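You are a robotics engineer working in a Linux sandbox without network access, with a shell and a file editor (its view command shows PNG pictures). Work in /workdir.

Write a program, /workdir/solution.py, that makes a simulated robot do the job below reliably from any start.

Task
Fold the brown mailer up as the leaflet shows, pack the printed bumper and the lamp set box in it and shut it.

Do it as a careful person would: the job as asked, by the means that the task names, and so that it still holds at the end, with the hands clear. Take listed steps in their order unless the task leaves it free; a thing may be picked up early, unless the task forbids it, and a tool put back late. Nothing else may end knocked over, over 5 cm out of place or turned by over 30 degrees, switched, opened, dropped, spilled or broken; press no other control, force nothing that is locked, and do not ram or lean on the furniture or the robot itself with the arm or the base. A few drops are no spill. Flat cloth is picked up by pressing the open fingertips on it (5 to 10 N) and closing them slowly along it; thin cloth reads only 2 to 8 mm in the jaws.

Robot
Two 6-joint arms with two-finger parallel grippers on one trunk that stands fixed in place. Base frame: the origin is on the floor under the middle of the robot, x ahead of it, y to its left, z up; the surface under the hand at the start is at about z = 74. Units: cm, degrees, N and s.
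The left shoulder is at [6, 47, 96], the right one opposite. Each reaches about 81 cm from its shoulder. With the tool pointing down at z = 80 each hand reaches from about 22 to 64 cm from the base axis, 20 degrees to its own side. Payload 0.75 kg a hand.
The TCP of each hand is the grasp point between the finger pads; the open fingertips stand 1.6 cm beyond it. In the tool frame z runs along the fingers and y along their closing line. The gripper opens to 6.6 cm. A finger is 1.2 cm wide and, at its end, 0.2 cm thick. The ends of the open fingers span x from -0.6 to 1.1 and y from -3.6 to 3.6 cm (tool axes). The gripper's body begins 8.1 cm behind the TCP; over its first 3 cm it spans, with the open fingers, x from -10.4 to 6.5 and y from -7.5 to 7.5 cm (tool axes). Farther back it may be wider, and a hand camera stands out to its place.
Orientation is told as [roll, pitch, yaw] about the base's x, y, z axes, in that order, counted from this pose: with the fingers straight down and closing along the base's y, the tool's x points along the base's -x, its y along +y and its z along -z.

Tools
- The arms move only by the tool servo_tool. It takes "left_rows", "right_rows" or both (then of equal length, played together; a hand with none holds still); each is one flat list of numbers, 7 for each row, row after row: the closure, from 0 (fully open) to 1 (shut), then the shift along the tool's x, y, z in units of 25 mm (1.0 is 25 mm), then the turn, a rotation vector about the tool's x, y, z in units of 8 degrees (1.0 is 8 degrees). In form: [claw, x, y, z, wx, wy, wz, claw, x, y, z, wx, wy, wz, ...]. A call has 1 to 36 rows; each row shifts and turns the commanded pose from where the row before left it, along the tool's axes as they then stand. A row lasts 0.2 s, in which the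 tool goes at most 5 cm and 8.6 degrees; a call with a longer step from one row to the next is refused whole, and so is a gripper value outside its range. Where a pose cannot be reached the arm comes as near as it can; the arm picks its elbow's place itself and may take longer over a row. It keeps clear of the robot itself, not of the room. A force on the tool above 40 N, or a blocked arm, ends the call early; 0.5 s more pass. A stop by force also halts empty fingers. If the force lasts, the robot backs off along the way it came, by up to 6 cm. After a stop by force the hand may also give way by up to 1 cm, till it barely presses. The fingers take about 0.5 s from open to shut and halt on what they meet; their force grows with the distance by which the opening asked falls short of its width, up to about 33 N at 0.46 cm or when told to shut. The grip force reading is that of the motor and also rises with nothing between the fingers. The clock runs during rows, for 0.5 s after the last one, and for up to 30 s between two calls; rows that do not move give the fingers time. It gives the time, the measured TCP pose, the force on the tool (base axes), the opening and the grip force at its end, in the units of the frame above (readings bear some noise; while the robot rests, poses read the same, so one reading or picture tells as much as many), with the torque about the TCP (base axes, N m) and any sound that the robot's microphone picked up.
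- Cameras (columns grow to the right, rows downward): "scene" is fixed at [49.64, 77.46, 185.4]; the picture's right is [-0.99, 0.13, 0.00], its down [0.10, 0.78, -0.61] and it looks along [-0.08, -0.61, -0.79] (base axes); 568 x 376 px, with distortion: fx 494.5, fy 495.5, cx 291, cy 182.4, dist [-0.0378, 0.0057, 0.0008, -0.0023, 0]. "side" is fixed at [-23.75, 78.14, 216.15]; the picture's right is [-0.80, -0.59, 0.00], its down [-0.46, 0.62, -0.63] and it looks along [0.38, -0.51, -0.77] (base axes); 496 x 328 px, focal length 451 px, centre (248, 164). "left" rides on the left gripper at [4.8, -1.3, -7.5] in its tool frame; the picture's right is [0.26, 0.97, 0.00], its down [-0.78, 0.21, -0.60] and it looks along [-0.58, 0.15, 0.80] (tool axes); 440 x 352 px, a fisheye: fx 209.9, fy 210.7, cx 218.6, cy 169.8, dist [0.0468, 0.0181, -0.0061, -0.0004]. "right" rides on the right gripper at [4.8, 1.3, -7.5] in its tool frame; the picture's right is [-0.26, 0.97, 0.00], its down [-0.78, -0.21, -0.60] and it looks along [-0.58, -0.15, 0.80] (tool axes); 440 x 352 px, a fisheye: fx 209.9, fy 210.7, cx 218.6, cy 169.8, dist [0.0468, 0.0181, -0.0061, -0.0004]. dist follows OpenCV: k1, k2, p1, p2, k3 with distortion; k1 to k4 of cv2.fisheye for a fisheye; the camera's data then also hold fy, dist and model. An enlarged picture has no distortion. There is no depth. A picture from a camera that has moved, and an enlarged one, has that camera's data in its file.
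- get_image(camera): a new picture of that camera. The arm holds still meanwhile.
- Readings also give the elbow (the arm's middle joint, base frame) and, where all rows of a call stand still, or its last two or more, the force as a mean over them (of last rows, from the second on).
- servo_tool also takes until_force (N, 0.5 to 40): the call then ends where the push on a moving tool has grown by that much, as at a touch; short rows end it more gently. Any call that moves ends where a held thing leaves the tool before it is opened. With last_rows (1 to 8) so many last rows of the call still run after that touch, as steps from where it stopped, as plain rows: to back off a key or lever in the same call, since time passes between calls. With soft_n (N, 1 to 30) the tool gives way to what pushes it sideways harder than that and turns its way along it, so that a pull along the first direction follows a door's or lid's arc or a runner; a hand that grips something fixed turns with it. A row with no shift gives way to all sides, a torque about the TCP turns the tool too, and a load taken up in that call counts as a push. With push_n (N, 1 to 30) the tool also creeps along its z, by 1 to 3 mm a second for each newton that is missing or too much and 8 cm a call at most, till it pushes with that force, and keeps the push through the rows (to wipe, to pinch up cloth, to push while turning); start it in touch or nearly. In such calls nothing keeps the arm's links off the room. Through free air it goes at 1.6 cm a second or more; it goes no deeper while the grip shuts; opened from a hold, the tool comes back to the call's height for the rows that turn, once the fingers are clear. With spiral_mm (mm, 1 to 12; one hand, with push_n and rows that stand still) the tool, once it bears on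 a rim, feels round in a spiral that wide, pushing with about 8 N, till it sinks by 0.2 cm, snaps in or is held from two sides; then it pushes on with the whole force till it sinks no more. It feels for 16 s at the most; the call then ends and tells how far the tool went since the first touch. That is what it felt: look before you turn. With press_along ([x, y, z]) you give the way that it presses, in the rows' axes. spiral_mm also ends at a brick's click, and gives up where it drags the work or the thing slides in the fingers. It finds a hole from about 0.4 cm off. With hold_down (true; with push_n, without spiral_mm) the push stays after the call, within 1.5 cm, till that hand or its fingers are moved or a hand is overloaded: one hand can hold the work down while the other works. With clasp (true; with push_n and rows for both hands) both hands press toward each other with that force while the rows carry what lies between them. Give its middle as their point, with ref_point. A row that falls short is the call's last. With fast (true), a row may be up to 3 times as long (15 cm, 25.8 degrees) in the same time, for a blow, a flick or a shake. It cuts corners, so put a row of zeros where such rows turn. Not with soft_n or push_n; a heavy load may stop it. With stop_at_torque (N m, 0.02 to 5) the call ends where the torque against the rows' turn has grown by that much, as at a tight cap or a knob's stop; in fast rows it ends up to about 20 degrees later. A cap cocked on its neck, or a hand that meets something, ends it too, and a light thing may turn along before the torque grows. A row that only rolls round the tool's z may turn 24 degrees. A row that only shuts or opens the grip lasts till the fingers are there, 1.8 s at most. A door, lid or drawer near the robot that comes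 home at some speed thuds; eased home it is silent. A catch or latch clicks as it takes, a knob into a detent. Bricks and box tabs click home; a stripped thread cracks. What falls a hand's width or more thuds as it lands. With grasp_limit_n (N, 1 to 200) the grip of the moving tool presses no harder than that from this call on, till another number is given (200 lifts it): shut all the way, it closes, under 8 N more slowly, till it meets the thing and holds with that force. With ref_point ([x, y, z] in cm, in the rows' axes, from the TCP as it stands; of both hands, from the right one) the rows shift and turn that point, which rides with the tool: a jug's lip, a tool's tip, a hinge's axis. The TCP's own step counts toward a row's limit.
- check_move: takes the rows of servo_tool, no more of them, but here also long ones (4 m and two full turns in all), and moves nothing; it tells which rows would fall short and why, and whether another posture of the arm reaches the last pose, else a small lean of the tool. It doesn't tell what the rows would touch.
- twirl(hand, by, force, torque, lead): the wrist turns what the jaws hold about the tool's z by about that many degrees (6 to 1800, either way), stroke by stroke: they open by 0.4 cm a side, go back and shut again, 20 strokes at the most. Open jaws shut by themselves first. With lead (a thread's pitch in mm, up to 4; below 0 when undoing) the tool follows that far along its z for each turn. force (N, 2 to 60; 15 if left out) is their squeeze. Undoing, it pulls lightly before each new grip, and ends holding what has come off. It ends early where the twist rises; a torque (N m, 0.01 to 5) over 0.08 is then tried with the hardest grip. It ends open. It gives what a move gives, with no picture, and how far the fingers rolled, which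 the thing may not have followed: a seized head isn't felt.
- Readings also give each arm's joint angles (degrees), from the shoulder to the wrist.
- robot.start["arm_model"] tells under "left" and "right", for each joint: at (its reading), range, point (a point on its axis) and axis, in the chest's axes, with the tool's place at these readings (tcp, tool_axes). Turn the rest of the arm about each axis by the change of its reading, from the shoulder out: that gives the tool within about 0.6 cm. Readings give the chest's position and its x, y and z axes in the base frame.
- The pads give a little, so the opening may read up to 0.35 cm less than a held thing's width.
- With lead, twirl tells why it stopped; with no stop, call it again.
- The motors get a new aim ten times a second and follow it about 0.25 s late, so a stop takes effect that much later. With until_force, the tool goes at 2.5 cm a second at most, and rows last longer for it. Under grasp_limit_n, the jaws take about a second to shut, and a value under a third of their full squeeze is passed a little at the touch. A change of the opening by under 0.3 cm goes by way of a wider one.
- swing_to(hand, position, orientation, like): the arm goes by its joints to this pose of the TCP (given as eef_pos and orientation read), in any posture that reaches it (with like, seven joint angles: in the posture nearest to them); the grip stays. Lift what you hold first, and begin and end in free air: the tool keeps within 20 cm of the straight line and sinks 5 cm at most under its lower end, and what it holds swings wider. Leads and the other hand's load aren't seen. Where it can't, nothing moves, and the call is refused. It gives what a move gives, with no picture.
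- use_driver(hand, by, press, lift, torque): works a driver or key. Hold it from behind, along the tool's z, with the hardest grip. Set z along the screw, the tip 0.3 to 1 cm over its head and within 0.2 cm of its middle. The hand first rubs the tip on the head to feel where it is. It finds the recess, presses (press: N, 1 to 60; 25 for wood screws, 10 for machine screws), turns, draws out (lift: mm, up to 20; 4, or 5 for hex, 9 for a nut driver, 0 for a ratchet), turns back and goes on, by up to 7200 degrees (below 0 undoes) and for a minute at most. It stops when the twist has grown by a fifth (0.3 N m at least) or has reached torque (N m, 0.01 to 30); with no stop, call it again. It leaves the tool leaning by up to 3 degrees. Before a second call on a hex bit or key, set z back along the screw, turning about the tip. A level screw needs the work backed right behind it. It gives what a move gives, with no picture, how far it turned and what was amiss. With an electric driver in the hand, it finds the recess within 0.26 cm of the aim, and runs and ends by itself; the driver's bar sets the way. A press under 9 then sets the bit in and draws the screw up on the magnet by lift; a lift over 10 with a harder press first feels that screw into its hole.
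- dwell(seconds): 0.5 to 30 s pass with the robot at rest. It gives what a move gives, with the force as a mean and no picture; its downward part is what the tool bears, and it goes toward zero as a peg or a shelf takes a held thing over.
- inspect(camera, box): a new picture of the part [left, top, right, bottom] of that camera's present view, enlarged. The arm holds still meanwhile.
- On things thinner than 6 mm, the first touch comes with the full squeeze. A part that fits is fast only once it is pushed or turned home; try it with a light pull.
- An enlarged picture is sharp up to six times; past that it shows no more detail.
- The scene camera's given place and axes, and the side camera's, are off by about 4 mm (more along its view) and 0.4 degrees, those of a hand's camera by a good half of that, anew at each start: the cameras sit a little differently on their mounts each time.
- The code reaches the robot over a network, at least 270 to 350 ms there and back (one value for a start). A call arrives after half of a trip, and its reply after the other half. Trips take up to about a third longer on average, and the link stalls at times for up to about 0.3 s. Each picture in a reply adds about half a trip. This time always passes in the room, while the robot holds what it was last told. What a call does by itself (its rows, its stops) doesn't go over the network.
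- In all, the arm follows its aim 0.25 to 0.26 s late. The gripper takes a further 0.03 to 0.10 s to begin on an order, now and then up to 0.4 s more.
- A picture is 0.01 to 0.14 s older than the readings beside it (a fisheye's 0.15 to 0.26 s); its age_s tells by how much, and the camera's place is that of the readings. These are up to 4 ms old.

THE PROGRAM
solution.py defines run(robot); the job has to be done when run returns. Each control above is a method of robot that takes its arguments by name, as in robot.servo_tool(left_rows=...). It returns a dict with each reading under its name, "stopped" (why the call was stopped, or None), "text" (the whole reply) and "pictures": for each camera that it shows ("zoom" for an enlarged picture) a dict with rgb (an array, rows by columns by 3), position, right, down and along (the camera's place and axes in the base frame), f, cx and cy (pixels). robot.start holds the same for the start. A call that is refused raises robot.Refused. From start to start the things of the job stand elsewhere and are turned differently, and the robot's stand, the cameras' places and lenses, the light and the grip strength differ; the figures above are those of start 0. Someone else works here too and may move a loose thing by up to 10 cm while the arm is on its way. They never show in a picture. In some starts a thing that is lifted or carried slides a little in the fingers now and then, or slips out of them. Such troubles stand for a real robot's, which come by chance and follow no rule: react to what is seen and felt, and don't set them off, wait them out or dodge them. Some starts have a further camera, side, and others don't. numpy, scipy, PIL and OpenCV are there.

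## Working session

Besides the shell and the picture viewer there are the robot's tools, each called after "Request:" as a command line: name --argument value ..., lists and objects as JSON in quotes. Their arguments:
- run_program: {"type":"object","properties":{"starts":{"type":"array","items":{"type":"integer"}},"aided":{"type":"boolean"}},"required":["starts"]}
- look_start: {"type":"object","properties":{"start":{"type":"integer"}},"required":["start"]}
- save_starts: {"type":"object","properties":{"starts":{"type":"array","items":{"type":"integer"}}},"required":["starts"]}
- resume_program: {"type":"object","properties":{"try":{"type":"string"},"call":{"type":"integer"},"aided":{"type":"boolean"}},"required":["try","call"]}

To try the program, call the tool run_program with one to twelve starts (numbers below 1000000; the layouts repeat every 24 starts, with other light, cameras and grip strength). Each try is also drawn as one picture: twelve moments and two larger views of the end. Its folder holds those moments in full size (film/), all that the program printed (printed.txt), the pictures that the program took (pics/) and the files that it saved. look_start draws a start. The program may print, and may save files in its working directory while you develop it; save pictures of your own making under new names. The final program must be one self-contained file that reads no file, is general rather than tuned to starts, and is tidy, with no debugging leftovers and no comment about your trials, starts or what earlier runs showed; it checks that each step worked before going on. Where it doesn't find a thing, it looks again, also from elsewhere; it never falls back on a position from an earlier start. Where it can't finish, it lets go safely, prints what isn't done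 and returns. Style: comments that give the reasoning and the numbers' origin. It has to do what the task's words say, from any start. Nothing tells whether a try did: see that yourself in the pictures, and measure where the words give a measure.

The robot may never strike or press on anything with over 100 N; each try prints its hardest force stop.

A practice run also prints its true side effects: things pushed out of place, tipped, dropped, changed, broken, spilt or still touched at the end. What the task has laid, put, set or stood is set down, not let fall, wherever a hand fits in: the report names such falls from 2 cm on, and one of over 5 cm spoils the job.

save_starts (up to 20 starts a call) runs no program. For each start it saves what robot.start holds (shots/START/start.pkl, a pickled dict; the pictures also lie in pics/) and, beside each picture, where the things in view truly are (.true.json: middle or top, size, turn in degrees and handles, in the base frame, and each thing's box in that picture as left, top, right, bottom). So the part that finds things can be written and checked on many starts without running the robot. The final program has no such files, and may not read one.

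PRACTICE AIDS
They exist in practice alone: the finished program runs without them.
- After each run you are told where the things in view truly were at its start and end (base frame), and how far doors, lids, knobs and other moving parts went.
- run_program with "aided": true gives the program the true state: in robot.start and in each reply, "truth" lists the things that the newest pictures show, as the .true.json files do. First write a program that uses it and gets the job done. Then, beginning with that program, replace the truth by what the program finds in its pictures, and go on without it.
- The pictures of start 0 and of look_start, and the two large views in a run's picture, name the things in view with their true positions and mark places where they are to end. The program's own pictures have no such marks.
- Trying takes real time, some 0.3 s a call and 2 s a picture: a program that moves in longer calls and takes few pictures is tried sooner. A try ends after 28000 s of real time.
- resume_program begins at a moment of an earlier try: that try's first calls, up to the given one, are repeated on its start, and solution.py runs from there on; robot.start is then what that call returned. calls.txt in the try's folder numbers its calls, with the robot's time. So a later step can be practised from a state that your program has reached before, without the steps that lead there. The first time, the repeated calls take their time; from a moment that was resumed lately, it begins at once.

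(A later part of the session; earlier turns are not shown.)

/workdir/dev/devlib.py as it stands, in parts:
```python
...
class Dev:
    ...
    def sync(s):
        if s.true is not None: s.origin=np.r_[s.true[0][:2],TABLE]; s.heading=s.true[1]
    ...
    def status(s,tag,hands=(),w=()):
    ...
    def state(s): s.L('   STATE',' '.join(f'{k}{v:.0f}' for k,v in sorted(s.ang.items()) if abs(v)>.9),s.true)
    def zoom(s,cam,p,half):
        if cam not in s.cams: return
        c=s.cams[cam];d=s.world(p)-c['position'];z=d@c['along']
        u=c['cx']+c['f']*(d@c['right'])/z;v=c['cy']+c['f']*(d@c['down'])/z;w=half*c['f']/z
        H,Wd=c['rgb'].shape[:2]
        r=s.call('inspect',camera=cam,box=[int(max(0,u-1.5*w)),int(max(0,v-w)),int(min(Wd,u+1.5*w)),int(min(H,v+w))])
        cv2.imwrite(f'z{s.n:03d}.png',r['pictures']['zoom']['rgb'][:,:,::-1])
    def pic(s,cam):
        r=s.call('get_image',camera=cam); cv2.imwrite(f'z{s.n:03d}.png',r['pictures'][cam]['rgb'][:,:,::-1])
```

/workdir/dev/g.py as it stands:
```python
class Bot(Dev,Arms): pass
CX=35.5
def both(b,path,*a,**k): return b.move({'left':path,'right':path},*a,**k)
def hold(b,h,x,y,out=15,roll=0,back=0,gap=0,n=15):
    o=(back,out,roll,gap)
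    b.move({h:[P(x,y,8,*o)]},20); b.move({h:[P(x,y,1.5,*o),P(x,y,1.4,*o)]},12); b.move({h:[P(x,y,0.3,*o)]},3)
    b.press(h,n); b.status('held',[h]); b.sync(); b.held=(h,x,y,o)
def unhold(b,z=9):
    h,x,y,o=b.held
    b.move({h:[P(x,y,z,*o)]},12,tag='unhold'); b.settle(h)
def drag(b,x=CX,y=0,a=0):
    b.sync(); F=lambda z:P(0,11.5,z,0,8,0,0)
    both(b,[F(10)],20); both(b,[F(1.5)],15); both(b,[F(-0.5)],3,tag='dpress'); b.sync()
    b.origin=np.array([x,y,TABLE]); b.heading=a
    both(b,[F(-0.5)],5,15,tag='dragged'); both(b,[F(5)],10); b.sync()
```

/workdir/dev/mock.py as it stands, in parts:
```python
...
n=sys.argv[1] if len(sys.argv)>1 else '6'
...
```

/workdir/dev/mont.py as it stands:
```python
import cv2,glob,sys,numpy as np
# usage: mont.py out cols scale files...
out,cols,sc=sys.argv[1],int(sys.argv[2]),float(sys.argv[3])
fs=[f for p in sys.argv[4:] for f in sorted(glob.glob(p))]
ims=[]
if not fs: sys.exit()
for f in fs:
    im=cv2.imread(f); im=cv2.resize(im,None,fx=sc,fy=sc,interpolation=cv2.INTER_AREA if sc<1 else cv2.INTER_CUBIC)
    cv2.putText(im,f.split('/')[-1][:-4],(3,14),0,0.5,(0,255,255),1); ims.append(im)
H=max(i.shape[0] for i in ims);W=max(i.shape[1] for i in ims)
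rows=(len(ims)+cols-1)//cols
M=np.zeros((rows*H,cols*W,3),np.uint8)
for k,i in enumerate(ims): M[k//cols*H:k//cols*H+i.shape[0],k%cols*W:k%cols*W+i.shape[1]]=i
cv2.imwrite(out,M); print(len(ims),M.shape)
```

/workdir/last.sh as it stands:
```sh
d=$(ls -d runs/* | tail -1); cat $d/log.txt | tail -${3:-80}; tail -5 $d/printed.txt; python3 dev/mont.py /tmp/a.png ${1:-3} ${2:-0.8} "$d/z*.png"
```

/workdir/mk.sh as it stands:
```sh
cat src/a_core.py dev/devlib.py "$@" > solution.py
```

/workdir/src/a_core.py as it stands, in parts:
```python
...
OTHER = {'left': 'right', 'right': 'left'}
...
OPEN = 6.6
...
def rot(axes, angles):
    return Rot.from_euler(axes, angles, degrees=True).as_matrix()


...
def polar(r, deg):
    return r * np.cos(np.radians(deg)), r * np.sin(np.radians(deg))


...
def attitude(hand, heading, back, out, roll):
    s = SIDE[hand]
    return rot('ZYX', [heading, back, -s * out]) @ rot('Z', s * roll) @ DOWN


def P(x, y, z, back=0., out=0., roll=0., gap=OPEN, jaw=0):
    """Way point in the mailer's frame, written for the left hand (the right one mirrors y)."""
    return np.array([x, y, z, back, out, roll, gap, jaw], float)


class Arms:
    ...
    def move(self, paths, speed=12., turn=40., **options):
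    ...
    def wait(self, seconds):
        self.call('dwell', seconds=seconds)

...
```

```bash
cd /workdir; sh last.sh 2 1 2>&1 | head -60
```

```text
3 dpress |l -0.1,11.8,0.4 e-0.1,0.3,0.9 F-20,16,24 w0.0 |r 0.1,-11.5,0.4 e0.1,-0.0,0.9 F-9,-13,24 w0.0 |box 0.0,0.0 0
4 dragged |l 0.9,11.5,0.5 e0.9,0.0,1.0 F13,-6,2 w0.0 |r 0.5,-11.2,0.5 e0.5,0.3,1.0 F11,12,1 w0.0 |box 1.1,0.3 -3
8 touch |l -7.7,11.2,0.5 e-0.2,0.1,-0.0 F1,0,12 w6.6 |r -7.7,-11.1,0.6 e-0.2,0.0,0.1 F1,0,13 w6.6 |box 0.0,0.0 0
9 preload |l -7.4,9.9,0.4 e0.1,1.2,-0.2 F-12,25,15 w6.6 |r -7.3,-9.7,0.6 e0.2,-1.0,-0.0 F-10,-27,15 w6.6 |box 0.1,0.4 0
10 lift |l -7.2,9.9,2.9 e0.3,1.8,-1.0 F0,14,-11 w6.6 |r -7.3,-9.7,2.7 e0.2,-1.6,-1.2 F0,-16,-12 w6.6 |box 0.3,0.3 -1 t2 F-2
11 off |l -7.4,11.4,7.4 e0.1,0.0,-0.0 F-1,-0,-9 w6.6 |r -7.4,-11.6,7.5 e0.1,-0.2,0.0 F-0,-2,-9 w6.6 |box -0.1,0.3 -1 F-1
14 touch |l 7.4,11.1,0.5 e-0.1,0.0,-0.0 F7,-5,12 w6.6 |r 7.2,-11.3,0.6 e-0.3,-0.2,0.0 F-11,-9,13 w6.6 |box 0.0,0.0 0
15 preload |l 7.8,10.0,0.4 e0.3,1.3,-0.2 F-19,23,13 w6.6 |r 7.6,-9.7,0.5 e0.1,-1.0,-0.1 F-18,-27,12 w6.6 |box 0.1,0.3 1
16 lift |l 8.0,9.9,2.6 e0.5,1.8,-1.3 F0,11,-9 w6.6 |r 8.0,-9.7,2.5 e0.5,-1.6,-1.4 F-1,-12,-10 w6.6 |box 0.5,0.3 1
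17 off |l 7.5,11.5,6.9 e0.0,0.1,-0.5 F0,-0,-8 w6.6 |r 7.5,-11.5,7.2 e-0.0,-0.1,-0.2 F-0,0,-8 w6.6 |box -0.1,0.1 1
20 touch |l -0.2,19.2,0.5 e-0.2,0.2,-0.0 F-2,1,9 w6.6 |r -0.0,-19.1,0.7 e-0.0,-0.1,0.1 F-0,-1,8 w6.6 |box 0.0,0.0 0
21 preload |l -0.0,17.7,0.4 e-0.0,1.1,-0.2 F-15,20,13 w6.6 |r 0.1,-17.9,0.5 e0.1,-1.2,-0.1 F-13,-29,16 w6.6 |box 0.1,0.1 0
22 lift |l -0.1,16.5,5.7 e-0.1,0.2,-0.1 F-1,2,-9 w6.6 |r 0.0,-16.5,5.7 e0.0,-0.2,-0.1 F-1,-3,-10 w6.6 |box 0.1,0.3 0 Li11 Lo14 Lt12 Ri11 Ro14 Rt12
23 off |l 0.1,19.3,7.4 e0.1,-0.0,-0.0 F0,0,-8 w6.6 |r 0.2,-19.3,7.6 e0.2,0.0,0.2 F-0,1,-9 w6.6 |box -0.3,0.1 0 Li0 Lo-0 Lt0 Ri1 Ro0 Rt1
   STATE Rbe1 Rfe1 (array([35.9,  0.7, 74.2]), -3.0, 0)
1 (377, 1136, 3)
```

```bash
cd /workdir
cat > dev/f3.py <<'EOF'
def squeeze(b,X,hinge,L,lean,d,v,top):
    b.sync(); F=lambda y,z:P(X,y+.2,z,0,lean,0,0); E=hinge+L
    both(b,[F(E+1.2,5)],20); both(b,[F(E+1.2,1.2)],10); both(b,[F(E+1.2,0.1)],2,tag='touch')
    both(b,[F(E-d,0.15)],3,tag='preload')
    both(b,[F(hinge+polar(L,f)[0]-d*k,0.15+polar(L,f)[1]) for f,k in((top*.3,1),(top*.65,.8),(top,0.35))],v,tag='lift')
    both(b,[F(E+1.5,polar(L,top)[1]+.5),F(E+1.5,5)],12,tag='off')
def pinch_lift(b,e,b0,b1,top):
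    b.sync(); X=7.6*e
    F=lambda y,z,out,gap,bk=b0:P(X,y,z,bk,out,0,gap,1)
    both(b,[F(14.5,5,15,OPEN,0),F(13.8,0.5,20,OPEN,0)],10,tag='under')
    both(b,[F(12.3,0.7,20,OPEN,0),F(11,1.6,20,5,b0/2),F(9.7,2.2,20,3)],6,tag='up')
    both(b,[F(9.45,2.2,20,0.3),F(9.3,2.2,20,0)],6,tag='pinch')
    path=[]
    for k in np.linspace(0,1,9)[1:]:
        u,z=rot('Z',top*k)[:2,:2]@[abs(X)-5.15,2.05]
        path.append(P(e*(5.15+u),9.3,z+0.15,b0+(b1-b0)*k,20-8*k*(e>0),0,0))
    both(b,path[:4],5,25,tag='raise'); both(b,path[4:],5,25,tag='raise')
    p=path[-1].copy(); p[6]=3; q=p.copy(); q[:3]+=[-e*2,3,5]; q[3]*=.5
    both(b,[p,p,q],8,tag='free')
def run(robot):
    b=Bot(robot); drag(b)
    squeeze(b,-7.5,8.5,4.65,20,1.2,8,45)
    if b.ang.get('Lfe',99)>5: pinch_lift(b,-1,-15,45,60)
    both(b,[P(0,16,12,0,20,0,0)],20)
    squeeze(b,7.5,8.5,4.65,20,1.2,8,45)
    if b.ang.get('Lbe',99)>5: pinch_lift(b,1,20,-40,60)
    b.state(); b.zoom('scene',(0,0,0),20)
EOF
sh mk.sh dev/g.py dev/f3.py; CX=35.5 python3 dev/mock.py
```

```text
(no output)
```

Request:
run_program --starts '[6]' --aided true

```text
start 6: the program ran to its end; ended at 28 s after 19 calls; force stops 0; side effects: none; picture: runs/038_start6/film.png
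truly, at the start (base frame, cm): brown mailer middle [37.9, 1.3, 74.1], turned -96.0 degrees; printed bumper middle [34.1, 37.4, 74.8], turned 142.0 degrees; brown mailer inside top [38.3, 1.2, 74.3], turned -96.0 degrees; lamp set box middle [33.4, -26.6, 74.9], turned -78.0 degrees; brown mailer right wall top middle [36.3, -13.6, 74.1], turned to -0.0 degrees (shut 90.0, open 0.0); brown mailer right outer wall middle [36.7, -10.4, 74.1], turned to -0.0 degrees (shut 90.0, open 0.0); brown mailer right inner wall middle [36.0, -16.7, 74.1], turned to -0.0 degrees (shut 90.0, open 0.0); brown mailer right front ear middle [28.9, -8.6, 74.1], turned to -0.0 degrees (shut 90.0, open 0.0); brown mailer left front ear middle [31.1, 12.8, 74.1], turned to -0.0 degrees (shut 90.0, open 0.0); brown mailer left wall top middle [39.4, 16.2, 74.1], turned to -0.0 degrees (shut 90.0, open 0.0); brown mailer left outer wall middle [39.1, 13.0, 74.1], turned to -0.0 degrees (shut 90.0, open 0.0); brown mailer left inner wall middle [39.7, 19.3, 74.1], turned to -0.0 degrees (shut 90.0, open 0.0); brown mailer right back ear middle [44.6, -10.2, 74.1], turned to 0.0 degrees (shut 90.0, open 0.0); brown mailer front wall middle [29.9, 2.1, 74.1], turned to 0.0 degrees (shut 90.0, open 0.0); brown mailer left back ear middle [46.9, 11.2, 74.1], turned to 0.0 degrees (shut 90.0, open 0.0); brown mailer back wall middle [45.9, 0.5, 74.1], turned to -0.0 degrees (shut 90.0, open 0.0)
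truly, at the end (base frame, cm): brown mailer middle [36.4, 1.9, 74.8], turned -94.0 degrees; printed bumper middle [34.1, 37.4, 74.8], turned 142.0 degrees; brown mailer inside top [36.8, 1.9, 74.9], turned -94.0 degrees; lamp set box middle [33.4, -26.6, 74.9], turned -78.0 degrees; brown mailer left back ear middle [45.0, 12.1, 74.2], turned to 0.7 degrees (shut 90.0, open 0.0); brown mailer right back ear middle [43.5, -9.3, 75.5], turned to 12.8 degrees (shut 90.0, open 0.0); brown mailer right inner wall middle [35.1, -16.1, 75.4], turned to -0.0 degrees (shut 90.0, open 0.0); brown mailer right wall top middle [35.3, -13.0, 75.3], turned to 0.2 degrees (shut 90.0, open 0.0); brown mailer left wall top middle [37.4, 16.9, 74.3], turned to 0.9 degrees (shut 90.0, open 0.0); brown mailer left outer wall middle [37.2, 13.7, 74.4], turned to 0.6 degrees (shut 90.0, open 0.0); brown mailer right outer wall middle [35.5, -9.8, 75.2], turned to -0.6 degrees (shut 90.0, open 0.0); brown mailer left inner wall middle [37.7, 20.0, 74.3], turned to 0.5 degrees (shut 90.0, open 0.0); brown mailer left lid wing middle [53.0, 10.6, 74.2], turned to 1.5 degrees (shut 90.0, open 0.0); brown mailer right lid wing middle [51.6, -9.0, 74.9], turned to 0.0 degrees (shut 90.0, open 0.0); brown mailer back wall middle [44.4, 1.4, 74.6], turned to 0.5 degrees (shut 90.0, open 0.0); brown mailer left front ear middle [29.3, 13.2, 74.5], turned to -2.1 degrees (shut 90.0, open 0.0)
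truly, parts that move: brown mailer right wall top turns from 90 (shut) to 0 (open) degrees: -0 at the start, -0 to 0.4 on the way, 0.2 at the end; brown mailer right outer wall turns from 90 (shut) to 0 (open) degrees: -0 at the start, -1.1 to -0 on the way, -0.6 at the end; brown mailer right inner wall turns from 90 (shut) to 0 (open) degrees: -0 at the start, -0 to -0 on the way, -0 at the end; brown mailer right front ear turns from 90 (shut) to 0 (open) degrees: -0 at the start, -77.2 to -0 on the way, -16.3 at the end; brown mailer left front ear turns from 90 (shut) to 0 (open) degrees: -0 at the start, -16.7 to -0 on the way, -2.1 at the end; brown mailer left wall top turns from 90 (shut) to 0 (open) degrees: -0 at the start, -0 to 0.9 on the way, 0.9 at the end; brown mailer left outer wall turns from 90 (shut) to 0 (open) degrees: -0 at the start, -0.1 to 0.8 on the way, 0.6 at the end; brown mailer left inner wall turns from 90 (shut) to 0 (open) degrees: -0 at the start, -0 to 0.5 on the way, 0.5 at the end
```

```bash
cd /workdir; sh last.sh 2 1 2>&1 | head -60
```

```text
3 dpress |l -0.2,11.8,0.4 e-0.2,0.3,0.9 F-16,14,27 w0.0 |r 0.1,-11.6,0.4 e0.1,-0.1,0.9 F-12,-18,24 w0.0 |box 0.0,0.0 0
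4 dragged |l 0.9,11.6,0.5 e0.9,0.1,1.0 F13,-5,3 w0.0 |r 0.5,-11.1,0.5 e0.5,0.4,1.0 F10,11,2 w0.0 |box 1.2,0.4 -3
8 touch |l -7.6,14.8,0.2 e-0.1,0.3,0.1 F-11,12,17 w0.0 |r -7.7,-14.6,0.2 e-0.2,-0.0,0.1 F-5,-11,16 w0.0 |box 0.0,0.0 0
9 preload |l -7.1,13.0,0.2 e0.4,0.9,0.1 F-8,26,19 w0.0 |r -7.2,-12.9,0.3 e0.3,-0.8,0.1 F-10,-31,23 w0.0 |box 0.2,0.1 0 t3 F-2 Lfe-17 Rfe-25
10 lift |l -7.5,11.7,3.6 e-0.0,0.1,0.1 F-1,1,-9 w0.0 |r -7.5,-11.6,3.4 e-0.0,-0.1,-0.0 F-1,-3,-10 w0.0 |box 0.2,-1.1 2 t13 Lfe-7 Rfe-77
11 off |l -7.4,14.6,5.3 e0.1,-0.2,0.3 F1,-1,-8 w0.0 |r -7.2,-14.6,5.3 e0.3,0.3,0.3 F3,4,-8 w0.0 |box -0.1,0.4 -2 t3 Lfe-3 Rfe-21
15 touch |l 7.2,14.8,0.3 e-0.3,0.2,0.2 F-17,11,12 w0.0 |r 7.2,-14.7,0.3 e-0.3,-0.1,0.2 F-4,-5,14 w0.0 |box 0.0,0.0 0 t3 Lw2
16 preload |l 8.0,13.4,0.3 e0.5,1.3,0.1 F-16,19,12 w0.0 |r 7.6,-13.1,0.3 e0.1,-1.0,0.1 F-20,-29,18 w0.0 |box 0.2,0.3 0 t3 Rbe5 Rfe-16
17 lift |l 7.2,11.6,3.1 e-0.3,0.0,-0.3 F0,1,-8 w0.0 |r 7.3,-11.6,3.2 e-0.2,-0.0,-0.3 F-1,-1,-8 w0.0 |box -0.0,1.3 1 t3 Rbe13
18 off |l 7.4,14.9,4.9 e-0.1,0.1,-0.1 F3,-3,-7 w0.0 |r 7.7,-14.7,5.1 e0.2,0.2,0.1 F6,7,-8 w0.0 |box -0.0,1.3 1 t3
   STATE F-1 Lfe-2 Lw2 Rbe13 Rfe-16 (array([36.4,  1.9, 74.8]), -4.0, 3)
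1 (377, 1136, 3)
```

```bash
cd /workdir
cat > dev/f4.py <<'EOF'
def run(robot):
    b=Bot(robot); drag(b); h='left'
    b.move({'left':[P(-8,14,14,0,0,90)],'right':[P(0,8,14,10,15,0,0)]},20)
    hold(b,'right',-2,4,back=15,out=25,n=17)
    for lean,d,v in((-8,2.0,5),(-15,2.2,5)):
        F=lambda x,z:P(x,3,z,lean,0,90,OPEN,1)
        b.move({h:[F(-12,5)]},20); b.move({h:[F(-12,1.2)]},10); b.move({h:[F(-12,-0.1)]},2,tag='touch')
        b.move({h:[F(-10.9+d,0.0)]},3,tag='preload')
        for fs in((5,10,15,20),(25,30,35,40)): b.move({h:[F(-5.15-polar(5.75,f)[0]+d,0.0+polar(5.75,f)[1]) for f in fs]},v,tag='lift')
        b.move({h:[F(-12,4.5)]},10,tag='off'); b.sync()
        if b.ang.get('F',0)>5: break
    b.move({h:[P(-8,14,10,0,0,90)]},20)
    for X in(-7.5,7.5):
        F=lambda y,z:P(X,y,z,0,8,0,OPEN,1)
        b.move({h:[F(15,10)]},20); b.move({h:[F(14.2,1.2)]},10); b.move({h:[F(14.2,-0.1)]},2,tag='touch')
        b.move({h:[F(11.8,0.0)]},3,tag='preload')
        for fs in((5,10,15,20,25),(30,40,50)): b.move({h:[F(8.5+polar(4.65,f)[0]-1.35,polar(4.65,f)[1]) for f in fs]},5,tag='lift')
        b.move({h:[F(14,5),F(15,10)]},10,tag='off')
    b.state()
EOF
sh mk.sh dev/g.py dev/f4.py; CX=36.5 python3 dev/mock.py
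```

```text
14 preload   HH 1.9 fing/rail@5/6
15 lift   HH 1.0 fing/rail@2/4
16 lift   HH 1.3 fing/rail@0/4
17 off   HH 1.6 fing/rail@0/3
18    IK l d46.9 [70, 34, 90, -18, 52, 170] [70, 34, 90, -18, 52, 170]
19    IK l d46.7 [70, 36, 90, -19, 47, 171] [70, 38, 91, -19, 50, 172]
20 touch   IK l d46.6 [70, 39, 91, -20, 46, 173] [70, 40, 91, -19, 47, 173]
21 preload   IK l d47.9 [66, 40, 87, -20, 46, 169] [69, 42, 90, -19, 47, 172]; HH 1.7 fing/rail@5/6
22 lift   IK l d48.0 [66, 40, 86, -19, 47, 167] [66, 41, 87, -18, 49, 168]; HH 1.4 fing/rail@3/4
23 lift   HH 1.5 fing/rail@0/4
24 off   IK l d47.9 [66, 35, 87, -18, 51, 167] [70, 37, 90, -18, 51, 171]; HH 1.9 fing/rail@0/3
```

```bash
cd /workdir; sed -i "s/hold(b,'right',-2,4,back=15,out=25,n=17)/hold(b,'right',-2,5,back=15,out=27,n=17)/; s/P(x,3,z,lean,0,90,OPEN,1)/P(x,3.5,z,lean,0,90,OPEN,1)/; s/(-15,2.2,5)/(-8,2.4,10)/" dev/f4.py; sh mk.sh dev/g.py dev/f4.py; CX=36.5 python3 dev/mock.py
```

```text
23 lift   HH 1.9 cam/rail@3/4
```

Request:
run_program --starts '[6]' --aided true

```text
start 6: the program ran to its end; ended at 69 s after 39 calls; force stops 1, the hardest at 40 N; side effects: mailer is still touched; picture: runs/039_start6/film.png
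truly, at the start (base frame, cm): brown mailer middle [37.9, 1.3, 74.1], turned -96.0 degrees; printed bumper middle [34.1, 37.4, 74.8], turned 142.0 degrees; brown mailer inside top [38.3, 1.2, 74.3], turned -96.0 degrees; lamp set box middle [33.4, -26.6, 74.9], turned -78.0 degrees; brown mailer right wall top middle [36.3, -13.6, 74.1], turned to -0.0 degrees (shut 90.0, open 0.0); brown mailer right outer wall middle [36.7, -10.4, 74.1], turned to -0.0 degrees (shut 90.0, open 0.0); brown mailer right inner wall middle [36.0, -16.7, 74.1], turned to -0.0 degrees (shut 90.0, open 0.0); brown mailer right front ear middle [28.9, -8.6, 74.1], turned to -0.0 degrees (shut 90.0, open 0.0); brown mailer left front ear middle [31.1, 12.8, 74.1], turned to -0.0 degrees (shut 90.0, open 0.0); brown mailer left wall top middle [39.4, 16.2, 74.1], turned to -0.0 degrees (shut 90.0, open 0.0); brown mailer left outer wall middle [39.1, 13.0, 74.1], turned to -0.0 degrees (shut 90.0, open 0.0); brown mailer left inner wall middle [39.7, 19.3, 74.1], turned to -0.0 degrees (shut 90.0, open 0.0); brown mailer right back ear middle [44.6, -10.2, 74.1], turned to 0.0 degrees (shut 90.0, open 0.0); brown mailer front wall middle [29.9, 2.1, 74.1], turned to 0.0 degrees (shut 90.0, open 0.0); brown mailer left back ear middle [46.9, 11.2, 74.1], turned to 0.0 degrees (shut 90.0, open 0.0); brown mailer back wall middle [45.9, 0.5, 74.1], turned to -0.0 degrees (shut 90.0, open 0.0)
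truly, at the end (base frame, cm): brown mailer middle [39.5, -0.7, 74.1], turned -106.0 degrees; printed bumper middle [34.1, 37.4, 74.8], turned 142.0 degrees; brown mailer inside top [39.9, -0.8, 74.3], turned -106.0 degrees; lamp set box middle [33.4, -26.6, 74.9], turned -78.0 degrees; brown mailer right outer wall middle [36.3, -12.0, 74.2], turned to 0.0 degrees (shut 90.0, open 0.0); brown mailer front wall middle [31.8, 1.5, 74.2], turned to 0.2 degrees (shut 90.0, open 0.0); brown mailer right front ear middle [28.9, -8.8, 74.2], turned to 0.1 degrees (shut 90.0, open 0.0); brown mailer right wall top middle [35.4, -15.1, 74.2], turned to 0.3 degrees (shut 90.0, open 0.0); brown mailer left back ear middle [50.1, 7.4, 74.2], turned to 1.3 degrees (shut 90.0, open 0.0); brown mailer back wall middle [47.2, -2.9, 74.2], turned to 0.0 degrees (shut 90.0, open 0.0); brown mailer right back ear middle [44.1, -13.2, 74.2], turned to 0.2 degrees (shut 90.0, open 0.0); brown mailer left outer wall middle [42.7, 10.6, 74.2], turned to 0.0 degrees (shut 90.0, open 0.0); brown mailer left wall top middle [43.6, 13.7, 74.2], turned to 0.5 degrees (shut 90.0, open 0.0); brown mailer right inner wall middle [34.5, -18.1, 74.2], turned to -0.0 degrees (shut 90.0, open 0.0); brown mailer left lid wing middle [57.6, 4.3, 74.2], turned to 0.0 degrees (shut 90.0, open 0.0); brown mailer left inner wall middle [44.5, 16.7, 74.2], turned to -0.0 degrees (shut 90.0, open 0.0)
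truly, parts that move: brown mailer right wall top turns from 90 (shut) to 0 (open) degrees: -0 at the start, -0 to 0.4 on the way, 0.3 at the end; brown mailer right outer wall turns from 90 (shut) to 0 (open) degrees: -0 at the start, -0 to 0.1 on the way, 0 at the end; brown mailer right inner wall turns from 90 (shut) to 0 (open) degrees: -0 at the start, -0 to -0 on the way, -0 at the end; brown mailer right front ear turns from 90 (shut) to 0 (open) degrees: -0 at the start, -0 to 0.1 on the way, 0.1 at the end; brown mailer left front ear turns from 90 (shut) to 0 (open) degrees: -0 at the start, -0 to 0.1 on the way, -0 at the end; brown mailer left wall top turns from 90 (shut) to 0 (open) degrees: -0 at the start, -0 to 0.6 on the way, 0.5 at the end; brown mailer left outer wall turns from 90 (shut) to 0 (open) degrees: -0 at the start, -0.1 to 0.2 on the way, 0 at the end; brown mailer left inner wall turns from 90 (shut) to 0 (open) degrees: -0 at the start, -0 to -0 on the way, -0 at the end
```

```bash
cd /workdir; sh last.sh 2 1 2>&1 | head -60
```

```text
3 dpress |l -0.1,11.8,0.4 e-0.1,0.3,0.9 F-23,17,25 w0.0 |r 0.0,-11.6,0.4 e0.0,-0.1,0.9 F-12,-18,23 w0.0 |box 0.0,0.0 0
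4 dragged |l 1.0,11.5,0.5 e1.0,0.0,1.0 F12,-4,2 w0.0 |r 0.5,-11.2,0.5 e0.5,0.3,1.0 F10,10,2 w0.0 |box 1.2,0.4 -3
10 held |r -1.5,-4.3,1.0 e0.5,0.7,0.7 F-6,-9,21 w0.0 |box 0.4,0.5 0
13 touch |l -8.8,3.8,0.6 e-0.1,0.3,0.3 F-2,2,16 w6.6 |box -0.0,0.1 0
14 preload |l -7.3,3.1,0.6 e-1.6,-0.4,0.1 F-23,19,15 w6.6 |box 0.5,0.0 -2
15 lift |l -6.5,3.6,1.4 e-1.2,0.1,-1.0 F-7,1,-11 w6.6 |box 1.1,-0.0 -5 F8
16 lift |l -4.3,3.6,4.0 e-0.1,0.1,-0.2 F-1,1,-7 w6.6 |box 1.3,-0.0 -5 F0 !! HH 2.0 cam/rail@3/4
17 off |l -8.8,3.6,4.7 e-0.0,0.1,-0.3 F8,-14,-6 w6.6 |box 1.3,-0.0 -5
20 touch |l -8.8,3.9,0.6 e-0.0,0.4,0.3 F-7,8,17 w6.6 |box 0.0,0.0 0
   STOP 21 stopped in row 6 (left hand): the force on the tool passed its limit at 40 N (the readings are from after the stop); the commanded pose is now the measured one []
21 preload |l -7.4,3.0,0.5 e0.0,0.0,0.0 F6,-9,4 w6.6 |box 0.4,-0.0 -2 !! HH 1.9 cam/rail@5/6
22 lift |l -5.1,3.6,2.4 e-0.2,0.1,-0.0 F-1,-0,-8 w6.6 |box 1.6,-0.5 -9
23 lift |l -4.0,3.6,4.0 e-0.1,0.1,-0.1 F-1,0,-8 w6.6 |box 1.6,-0.5 -9 !! HH 1.6 cam/rail@3/4
24 off |l -8.7,3.5,4.7 e0.1,0.0,-0.3 F11,-14,-6 w6.6 |box 1.6,-0.5 -9
28 touch |l -7.8,10.9,0.6 e-0.3,-0.1,0.2 F0,1,14 w6.6 |box 0.0,0.0 0
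29 preload |l -7.3,9.4,0.5 e0.2,0.8,0.1 F-14,15,10 w6.6 |box 0.0,-0.1 0
30 lift |l -7.6,8.1,2.4 e-0.1,-0.0,-0.1 F0,1,-8 w6.6 |box 0.1,-0.5 2
31 lift |l -7.6,6.8,3.8 e-0.1,-0.1,-0.2 F-1,1,-8 w6.6 |box 0.1,-0.5 2
32 off |l -7.5,11.9,10.3 e-0.0,0.1,-0.1 F3,-1,-8 w6.6 |box 0.1,-0.5 2
35 touch |l 7.0,10.6,0.6 e-0.5,-0.3,0.2 F-20,9,14 w6.6 |box 0.1,-0.5 2
36 preload |l 7.7,9.5,0.5 e0.2,0.9,0.1 F-25,15,9 w6.6 |box 0.1,-0.5 2
37 lift |l 7.3,8.2,1.9 e-0.2,0.1,-0.5 F-2,1,-7 w6.6 |box 0.1,-0.7 1
38 lift |l 7.3,7.0,3.6 e-0.2,0.1,-0.4 F-26,13,2 w6.6 |box 0.1,-0.7 1
39 off |l 7.3,11.9,9.7 e-0.2,0.2,-0.7 F1,-1,-7 w6.6 |box 0.1,-0.7 1
   STATE Lbe1 (array([39.5, -0.7, 74.1]), -16.0, 0)
```

```bash
cd /workdir; cat > dev/f4.py <<'EOF'
def run(robot):
    b=Bot(robot); drag(b)
    for h,lean,d,zz in(('left',8,1.35,0),('right',20,1.35,0)):
      for X in(-7.5,7.5):
        both(b,[P(0,13,10,0,10,0,0)],20)
        hold(b,OTHER[h],X*.55,5,out=15,n=17)
        F=lambda y,z:P(X,y,z,0,lean,0,OPEN,1)
        b.move({h:[F(15,6)]},20); b.move({h:[F(14.2,1.2)]},10); b.move({h:[F(14.2,zz-0.1)]},2,tag='touch')
        b.move({h:[F(13.15-d,zz)]},3,tag='preload')
        for fs in((5,10,15,20,25),(30,40,50)): b.move({h:[F(8.5+polar(4.65,f)[0]-d,polar(4.65,f)[1]) for f in fs]},5,tag='lift')
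        b.move({h:[F(14,5),F(15,10)]},10,tag='off'); unhold(b)
    b.state()
EOF
sh mk.sh dev/g.py dev/f4.py; CX=36.5 python3 dev/mock.py
```

```text
16 lift   HH 1.6 rail/rail@2/3
29 lift   HH 1.6 rail/rail@2/3
```

Request:
run_program --starts '[6]' --aided true

```text
start 6: the program ran to its end; ended at 98 s after 57 calls; force stops 1, the hardest at 40 N; side effects: none; picture: runs/040_start6/film.png
truly, at the start (base frame, cm): brown mailer middle [37.9, 1.3, 74.1], turned -96.0 degrees; printed bumper middle [34.1, 37.4, 74.8], turned 142.0 degrees; brown mailer inside top [38.3, 1.2, 74.3], turned -96.0 degrees; lamp set box middle [33.4, -26.6, 74.9], turned -78.0 degrees; brown mailer right wall top middle [36.3, -13.6, 74.1], turned to -0.0 degrees (shut 90.0, open 0.0); brown mailer right outer wall middle [36.7, -10.4, 74.1], turned to -0.0 degrees (shut 90.0, open 0.0); brown mailer right inner wall middle [36.0, -16.7, 74.1], turned to -0.0 degrees (shut 90.0, open 0.0); brown mailer right front ear middle [28.9, -8.6, 74.1], turned to -0.0 degrees (shut 90.0, open 0.0); brown mailer left front ear middle [31.1, 12.8, 74.1], turned to -0.0 degrees (shut 90.0, open 0.0); brown mailer left wall top middle [39.4, 16.2, 74.1], turned to -0.0 degrees (shut 90.0, open 0.0); brown mailer left outer wall middle [39.1, 13.0, 74.1], turned to -0.0 degrees (shut 90.0, open 0.0); brown mailer left inner wall middle [39.7, 19.3, 74.1], turned to -0.0 degrees (shut 90.0, open 0.0); brown mailer right back ear middle [44.6, -10.2, 74.1], turned to 0.0 degrees (shut 90.0, open 0.0); brown mailer front wall middle [29.9, 2.1, 74.1], turned to 0.0 degrees (shut 90.0, open 0.0); brown mailer left back ear middle [46.9, 11.2, 74.1], turned to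 0.0 degrees (shut 90.0, open 0.0); brown mailer back wall middle [45.9, 0.5, 74.1], turned to -0.0 degrees (shut 90.0, open 0.0)
truly, at the end (base frame, cm): brown mailer middle [38.2, 1.5, 74.2], turned -94.0 degrees; printed bumper middle [34.1, 37.4, 74.8], turned 142.0 degrees; brown mailer inside top [38.6, 1.4, 74.3], turned -94.0 degrees; lamp set box middle [33.4, -26.6, 74.9], turned -78.0 degrees; brown mailer left back ear middle [46.9, 11.5, 74.7], turned to 14.9 degrees (shut 90.0, open 0.0); brown mailer back wall middle [46.3, 0.9, 74.2], turned to 0.2 degrees (shut 90.0, open 0.0); brown mailer left outer wall middle [39.1, 13.2, 74.2], turned to 0.0 degrees (shut 90.0, open 0.0); brown mailer right back ear middle [45.3, -9.8, 74.5], turned to 8.6 degrees (shut 90.0, open 0.0); brown mailer right outer wall middle [37.4, -10.3, 74.2], turned to 0.3 degrees (shut 90.0, open 0.0); brown mailer left wall top middle [39.3, 16.4, 74.2], turned to 0.5 degrees (shut 90.0, open 0.0); brown mailer right wall top middle [37.1, -13.5, 74.2], turned to 0.3 degrees (shut 90.0, open 0.0); brown mailer right inner wall middle [36.9, -16.6, 74.2], turned to -0.0 degrees (shut 90.0, open 0.0); brown mailer left front ear middle [31.1, 12.5, 75.2], turned to 26.7 degrees (shut 90.0, open 0.0); brown mailer left lid wing middle [54.9, 10.1, 74.2], turned to 0.1 degrees (shut 90.0, open 0.0); brown mailer right lid wing middle [53.4, -9.5, 74.2], turned to 0.0 degrees (shut 90.0, open 0.0); brown mailer lid middle [54.1, 0.3, 74.2], turned to -0.2 degrees (shut 90.0, open 0.0)
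truly, parts that move: brown mailer right wall top turns from 90 (shut) to 0 (open) degrees: -0 at the start, -0 to 0.4 on the way, 0.3 at the end; brown mailer right outer wall turns from 90 (shut) to 0 (open) degrees: -0 at the start, -0 to 0.3 on the way, 0.3 at the end; brown mailer right inner wall turns from 90 (shut) to 0 (open) degrees: -0 at the start, -0 to -0 on the way, -0 at the end; brown mailer right front ear turns from 90 (shut) to 0 (open) degrees: -0 at the start, -0 to 1 on the way, 1 at the end; brown mailer left front ear turns from 90 (shut) to 0 (open) degrees: -0 at the start, -0 to 57.3 on the way, 26.7 at the end; brown mailer left wall top turns from 90 (shut) to 0 (open) degrees: -0 at the start, -0 to 0.6 on the way, 0.5 at the end; brown mailer left outer wall turns from 90 (shut) to 0 (open) degrees: -0 at the start, -0.1 to 0.2 on the way, 0 at the end; brown mailer left inner wall turns from 90 (shut) to 0 (open) degrees: -0 at the start, -0 to -0 on the way, -0 at the end
```

```bash
cd /workdir; sh last.sh 2 1 2>&1 | grep -v unhold | tail -n +3
```

```text
10 held |r -4.2,-4.7,0.5 e-0.1,0.3,0.2 F-8,-14,21 w0.0 |box 0.2,0.3 0
13 touch |l -7.5,10.8,0.6 e0.0,-0.2,0.2 F-6,6,11 w6.6 |box 0.0,0.0 0
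14 preload |l -7.2,9.5,0.5 e0.3,1.0,-0.0 F-9,24,13 w6.6 |box -0.0,0.1 0
15 lift |l -7.2,9.4,1.7 e0.3,1.3,-0.7 F-2,13,-8 w6.6 |box -0.0,0.1 0 Lfe15
16 lift |l -7.3,7.4,4.6 e0.2,0.6,0.5 F-3,9,3 w6.6 |box -0.0,0.1 0 Lfe57 !! HH 1.8 rail/rail@2/3
17 off |l -7.4,11.8,10.4 e0.1,0.1,-0.0 F-1,-1,-8 w6.6 |box 0.1,0.1 0 Lfe27
23 held |r 4.4,-4.5,0.5 e0.2,0.5,0.2 F-11,-16,20 w0.0 |box 0.3,0.3 0
26 touch |l 7.6,10.5,0.6 e0.1,-0.5,0.2 F1,1,10 w6.6 |box -0.0,0.1 0
27 preload |l 7.8,9.7,0.4 e0.3,1.2,-0.0 F-19,23,13 w6.6 |box -0.0,0.1 0
28 lift |l 7.9,9.6,1.4 e0.4,1.5,-1.0 F1,10,-8 w6.6 |box 0.1,0.1 0 Lbe13
29 lift |l 8.2,8.6,3.5 e0.7,1.7,-0.6 F-13,21,7 w6.6 |box 0.2,0.2 -1 Lbe39 !! HH 1.9 rail/rail@2/3
30 off |l 7.6,11.7,10.1 e0.1,-0.0,-0.3 F-0,-0,-8 w6.6 |box 0.2,0.2 -1 Lbe15
36 held |l -4.2,4.7,0.5 e-0.1,-0.3,0.2 F-9,11,20 w0.0 |box 0.3,-0.2 -1
39 touch |r -7.3,-10.8,1.5 e0.2,0.3,0.4 F-9,-16,13 w6.6 |box 0.0,-0.1 0
   STOP 40 stopped in row 5 (right hand): the force on the tool passed its limit at 40 N (the readings are from after the stop); the commanded pose is now the measured one []
40 preload |r -7.2,-10.2,1.4 e0.0,0.0,0.0 F5,4,4 w6.6 |box 0.1,0.0 0
41 lift |r -7.6,-8.3,3.0 e-0.1,-0.1,-0.1 F-0,-2,-10 w6.6 |box 0.2,1.1 -3
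42 lift |r -7.7,-7.2,4.6 e-0.2,-0.1,-0.1 F-1,-2,-10 w6.6 |box 0.2,1.1 -3
43 off |r -7.5,-12.0,11.3 e0.0,-0.1,0.1 F-0,1,-9 w6.6 |box 0.2,1.1 -3
49 held |l 3.9,4.4,0.6 e-0.2,-0.6,0.3 F-12,13,21 w0.0 |box 0.4,0.8 -3
52 touch |r 7.3,-10.9,1.4 e-0.2,0.2,0.4 F-12,-14,14 w6.6 |box 0.0,-0.1 0
53 preload |r 8.2,-9.9,1.4 e0.7,-1.2,0.2 F-15,-30,18 w6.6 |box 0.3,-0.1 2
54 lift |r 8.2,-9.9,2.1 e0.7,-1.6,-1.0 F2,-13,-8 w6.6 |box 0.4,-0.1 2 Rbe9
55 lift |r 8.5,-9.4,3.3 e1.0,-2.3,-1.4 F-8,-28,3 w6.6 |box 0.5,0.1 3 Rbe25
56 off |r 7.4,-12.1,10.8 e-0.1,-0.2,-0.3 F-1,0,-9 w6.5 |box 0.5,0.1 3 Rbe9
   STATE Lbe15 Lfe27 Rbe9 Rfe1 (array([38.2,  1.5, 74.2]), -4.0, 0)
```

```bash
cd /workdir
cat >> dev/g.py <<'EOF'
def tilt(back,out,spin,roll=0):
    """attitude of a tool lying in a flap: turned about Y by back, about X by out, and in the flap's plane by spin"""
    b,o,r=Rot.from_matrix(rot('YXYZ'[:3],[back,-out,spin])).as_euler('YXZ',degrees=True)
    return b,-o,r+roll
def edge_lift(b,h,X,hinge,L,top,roll=0,d=1.3,lean=8):
    jaw=1 if roll==0 else -1
    F=lambda y,z:P(X,y,z,0,lean,roll,OPEN,jaw); E=hinge+L
    b.move({h:[F(E+1.2,5)]},20); b.move({h:[F(E+1.2,1.2)]},10); b.move({h:[F(E+1.0,0)]},2,tag='touch')
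    b.move({h:[F(E,0.05),F(E-d,0.35)]},3,tag='preload')
    b.move({h:[F(hinge+polar(L,f)[0]-d,0.35+polar(L,f)[1]) for f in np.linspace(0,top,8)[1:]]},5,tag='lift')
    b.move({h:[F(E+1,polar(L,top)[1])]},10)
def ear_raise(b,h,e,spin,top,out1):
    X=7.6*e
    F=lambda y,z,out,gap,sp=spin:P(X,y,z,*tilt(0,out,sp),gap,1)
    b.move({h:[F(14.2,0.6,15,OPEN,0),F(12.3,0.7,20,OPEN,0),F(11,1.6,20,5,spin/2),F(9.7,2.2,20,3)]},6,tag='up')
    b.move({h:[F(9.45,2.2,20,0.3),F(9.3,2.2,20,0)]},6,tag='pinch')
    path=[]
    for k in np.linspace(0,1,13)[1:]:
        out=20+(out1-20)*max(0,(k-.3)/.7); y,n=polar(2.2,90-out)
        u,z=rot('Z',top*k)[:2,:2]@[abs(X)-5.15,n]
        path.append(P(e*(5.15+u),8.5+y,z+0.15,*tilt(-e*top*k,out,spin),0))
    for i in(0,4,8): b.move({h:path[i:i+4]},5,25,tag='raise')
    p=path[-1].copy(); p[6]=3; q=p.copy(); q[:3]-=attitude('left',0,*p[3:6])[:,2]*6
    b.move({h:[p,p,q]},8,tag='free')
EOF
cat > dev/f5.py <<'EOF'
def run(robot):
    b=Bot(robot); drag(b); h='left'
    both(b,[P(0,13,10,0,10,0,0)],20)
    hold(b,'right',-4,5,out=18,n=17)
    edge_lift(b,h,-7.5,8.5,4.65,45)
    ear_raise(b,h,-1,-15,58,20)
    b.move({h:[P(-8,12,14,0,15,-90)]},20)
    unhold(b); hold(b,'right',3.5,6.5,out=20,n=17)
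    def F(th,r=4.3,bk=-12): u,z=polar(r,th); n=polar(.2,th); return P(-5.15-u-n[1],5,0.15+z-n[0],bk,10,-90,OPEN,-1)
    b.move({h:[P(-12,5,8,-12,10,-90,OPEN,-1),P(-12,5,0.9,-12,10,-90,OPEN,-1)]},12,tag='front')
    for ths in((15,25,35,45,55),(65,75,85),(95,),(105,),(115,),(125,),(135,),(145,),(150,)):
        b.move({h:[F(t) for t in ths]},6,tag=f'push{ths[-1]}')
    b.zoom('scene',(0,0,3),14); b.pic('left')
    b.wait(20); b.status('held')
    b.move({h:[F(t) for t in(130,110,90,75)]+[P(-8,5,9,-12,10,-90,OPEN,-1)]},8,tag='back')
    unhold(b); b.state(); b.zoom('scene',(0,0,3),14)
EOF
sh mk.sh dev/g.py dev/f5.py; CX=36.5 python3 dev/mock.py
```

```text
37 push145   HH 2.2 big/rail@0/1
38 push150   HH 1.9 big/rail@0/1
```

Request:
run_program --starts '[6]' --aided true

```text
start 6: the program ran to its end; ended at 90 s after 44 calls; force stops 0; side effects: none; picture: runs/041_start6/film.png
truly, at the start (base frame, cm): brown mailer middle [37.9, 1.3, 74.1], turned -96.0 degrees; printed bumper middle [34.1, 37.4, 74.8], turned 142.0 degrees; brown mailer inside top [38.3, 1.2, 74.3], turned -96.0 degrees; lamp set box middle [33.4, -26.6, 74.9], turned -78.0 degrees; brown mailer right wall top middle [36.3, -13.6, 74.1], turned to -0.0 degrees (shut 90.0, open 0.0); brown mailer right outer wall middle [36.7, -10.4, 74.1], turned to -0.0 degrees (shut 90.0, open 0.0); brown mailer right inner wall middle [36.0, -16.7, 74.1], turned to -0.0 degrees (shut 90.0, open 0.0); brown mailer right front ear middle [28.9, -8.6, 74.1], turned to -0.0 degrees (shut 90.0, open 0.0); brown mailer left front ear middle [31.1, 12.8, 74.1], turned to -0.0 degrees (shut 90.0, open 0.0); brown mailer left wall top middle [39.4, 16.2, 74.1], turned to -0.0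 degrees (shut 90.0, open 0.0); brown mailer left outer wall middle [39.1, 13.0, 74.1], turned to -0.0 degrees (shut 90.0, open 0.0); brown mailer left inner wall middle [39.7, 19.3, 74.1], turned to -0.0 degrees (shut 90.0, open 0.0); brown mailer right back ear middle [44.6, -10.2, 74.1], turned to 0.0 degrees (shut 90.0, open 0.0); brown mailer front wall middle [29.9, 2.1, 74.1], turned to 0.0 degrees (shut 90.0, open 0.0); brown mailer left back ear middle [46.9, 11.2, 74.1], turned to 0.0 degrees (shut 90.0, open 0.0); brown mailer back wall middle [45.9, 0.5, 74.1], turned to -0.0 degrees (shut 90.0, open 0.0)
truly, at the end (base frame, cm): brown mailer middle [39.1, 1.7, 74.2], turned -105.0 degrees; printed bumper middle [34.1, 37.4, 74.8], turned 142.0 degrees; brown mailer inside top [39.5, 1.6, 74.3], turned -105.0 degrees; lamp set box middle [33.4, -26.6, 74.9], turned -78.0 degrees; brown mailer front wall middle [32.5, 3.5, 76.5], turned to 54.7 degrees (shut 90.0, open 0.0); brown mailer right outer wall middle [36.0, -9.6, 74.2], turned to 0.0 degrees (shut 90.0, open 0.0); brown mailer right back ear middle [43.8, -10.8, 74.2], turned to 0.1 degrees (shut 90.0, open 0.0); brown mailer left front ear middle [36.4, 13.1, 77.2], turned to 35.7 degrees (shut 90.0, open 0.0); brown mailer back wall middle [46.9, -0.5, 74.2], turned to 0.0 degrees (shut 90.0, open 0.0); brown mailer right wall top middle [35.1, -12.8, 74.2], turned to 0.4 degrees (shut 90.0, open 0.0); brown mailer right front ear middle [29.7, -6.9, 76.4], turned to 0.0 degrees (shut 90.0, open 0.0); brown mailer right inner wall middle [34.3, -15.8, 74.2], turned to -0.0 degrees (shut 90.0, open 0.0); brown mailer right lid wing middle [51.9, -12.0, 74.2], turned to 0.0 degrees (shut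 90.0, open 0.0); brown mailer left outer wall middle [42.2, 13.0, 74.2], turned to 0.1 degrees (shut 90.0, open 0.0); brown mailer lid middle [54.5, -2.5, 74.2], turned to -0.0 degrees (shut 90.0, open 0.0); brown mailer left wall top middle [43.1, 16.1, 74.2], turned to 0.6 degrees (shut 90.0, open 0.0)
truly, parts that move: brown mailer right wall top turns from 90 (shut) to 0 (open) degrees: -0 at the start, -0 to 0.4 on the way, 0.4 at the end; brown mailer right outer wall turns from 90 (shut) to 0 (open) degrees: -0 at the start, -0 to 0.1 on the way, 0 at the end; brown mailer right inner wall turns from 90 (shut) to 0 (open) degrees: -0 at the start, -0 to -0 on the way, -0 at the end; brown mailer right front ear turns from 90 (shut) to 0 (open) degrees: -0 at the start, -0 to -0 on the way, 0 at the end; brown mailer left front ear turns from 90 (shut) to 0 (open) degrees: -0 at the start, -0 to 71.3 on the way, 35.7 at the end; brown mailer left wall top turns from 90 (shut) to 0 (open) degrees: -0 at the start, -0 to 0.7 on the way, 0.6 at the end; brown mailer left outer wall turns from 90 (shut) to 0 (open) degrees: -0 at the start, -0.1 to 0.2 on the way, 0.1 at the end; brown mailer left inner wall turns from 90 (shut) to 0 (open) degrees: -0 at the start, -0 to -0 on the way, -0 at the end
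```

```bash
cd /workdir; sh last.sh 3 0.9 2>&1 | grep -v unhold | tail -n +3
```

```text
10 held |r -4.0,-4.7,0.6 e0.0,0.3,0.3 F-8,-16,20 w0.0 |box 0.3,0.4 0
13 touch |l -7.5,10.8,0.5 e-0.0,-0.1,0.1 F-6,10,9 w6.6 |box -0.0,0.1 0
14 preload |l -7.4,9.5,0.5 e0.1,1.0,-0.3 F-9,20,7 w6.6 |box -0.0,0.1 0
15 lift |l -7.4,7.7,4.4 e0.1,0.5,0.3 F-5,10,0 w6.6 |box -0.0,0.1 0 Lfe54
17 up |l -7.6,8.5,2.7 e0.0,0.2,-0.0 F8,-9,-10 w3.1 |box 0.1,0.1 0 Lfe59
18 pinch |l -7.5,9.1,2.5 e0.1,-0.2,0.3 F4,-6,3 w0.2 |box 0.1,0.1 0 Lfe70
19 raise |l -6.6,9.1,3.1 e0.2,-0.1,0.2 F-9,8,8 w0.2 |box 0.1,0.2 0 F17
20 raise |l -5.6,9.0,3.5 e0.2,-0.2,0.2 F-9,6,7 w0.2 |box 0.1,0.2 0 F36
21 raise |l -4.6,9.0,3.6 e0.1,-0.3,0.3 F-11,6,6 w0.2 |box 0.1,0.2 0 F56
22 free |l -0.8,11.3,7.2 e0.1,0.0,-0.4 F-1,-1,-8 w3.0 |box 0.2,0.2 0 F25 Lfe38
28 held |r 4.0,-6.2,0.6 e0.5,0.3,0.3 F-12,-15,21 w0.0 |box 0.4,0.6 0
29 front |l -8.9,5.4,1.4 e-0.1,0.4,-0.2 F3,-2,5 w6.4 |box 0.0,0.0 0
30 push55 |l -4.9,5.3,3.7 e-0.3,0.3,-0.6 F-3,2,-10 w6.4 |box 0.7,0.3 -4 F46
31 push85 |l -3.0,5.0,4.6 e-0.5,-0.0,-0.5 F-12,12,3 w6.4 |box 0.8,0.4 -4 F67
32 push95 |l -2.3,5.1,4.6 e-0.5,0.1,-0.5 F-14,11,3 w6.4 |box 0.9,0.5 -5 F72
33 push105 |l -1.5,5.0,4.7 e-0.5,-0.0,-0.4 F-15,13,4 w6.4 |box 0.9,0.5 -5 F80
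34 push115 |l -0.9,4.9,4.6 e-0.6,-0.1,-0.2 F-15,12,5 w6.4 |box 1.0,0.6 -5 F90
35 push125 |l -0.6,4.7,4.4 e-0.9,-0.3,-0.1 F-18,15,9 w6.5 |box 1.0,0.6 -5 F94
36 push135 |l 0.2,4.9,3.8 e-0.8,-0.1,-0.2 F-16,13,10 w6.5 |box 1.6,0.7 -9
37 push145 |l 0.7,4.8,3.4 e-0.8,-0.2,-0.1 F-18,15,10 w6.5 |box 2.0,0.7 -11 !! HH 2.2 big/rail@0/1
38 push150 |l 0.8,4.7,3.1 e-0.9,-0.3,-0.1 F-20,15,12 w6.5 |box 2.1,0.7 -11 !! HH 1.8 big/rail@0/1
41 held |box 2.4,0.7 -12 Lfe36
42 back |l -4.9,5.3,9.4 e-0.1,0.3,-0.3 F6,-9,-6 w6.4 |box 2.4,0.7 -12 F55
   STATE F55 Lfe36 (array([39.1,  1.7, 74.2]), -15.0, 0)
3 (339, 1533, 3)
```

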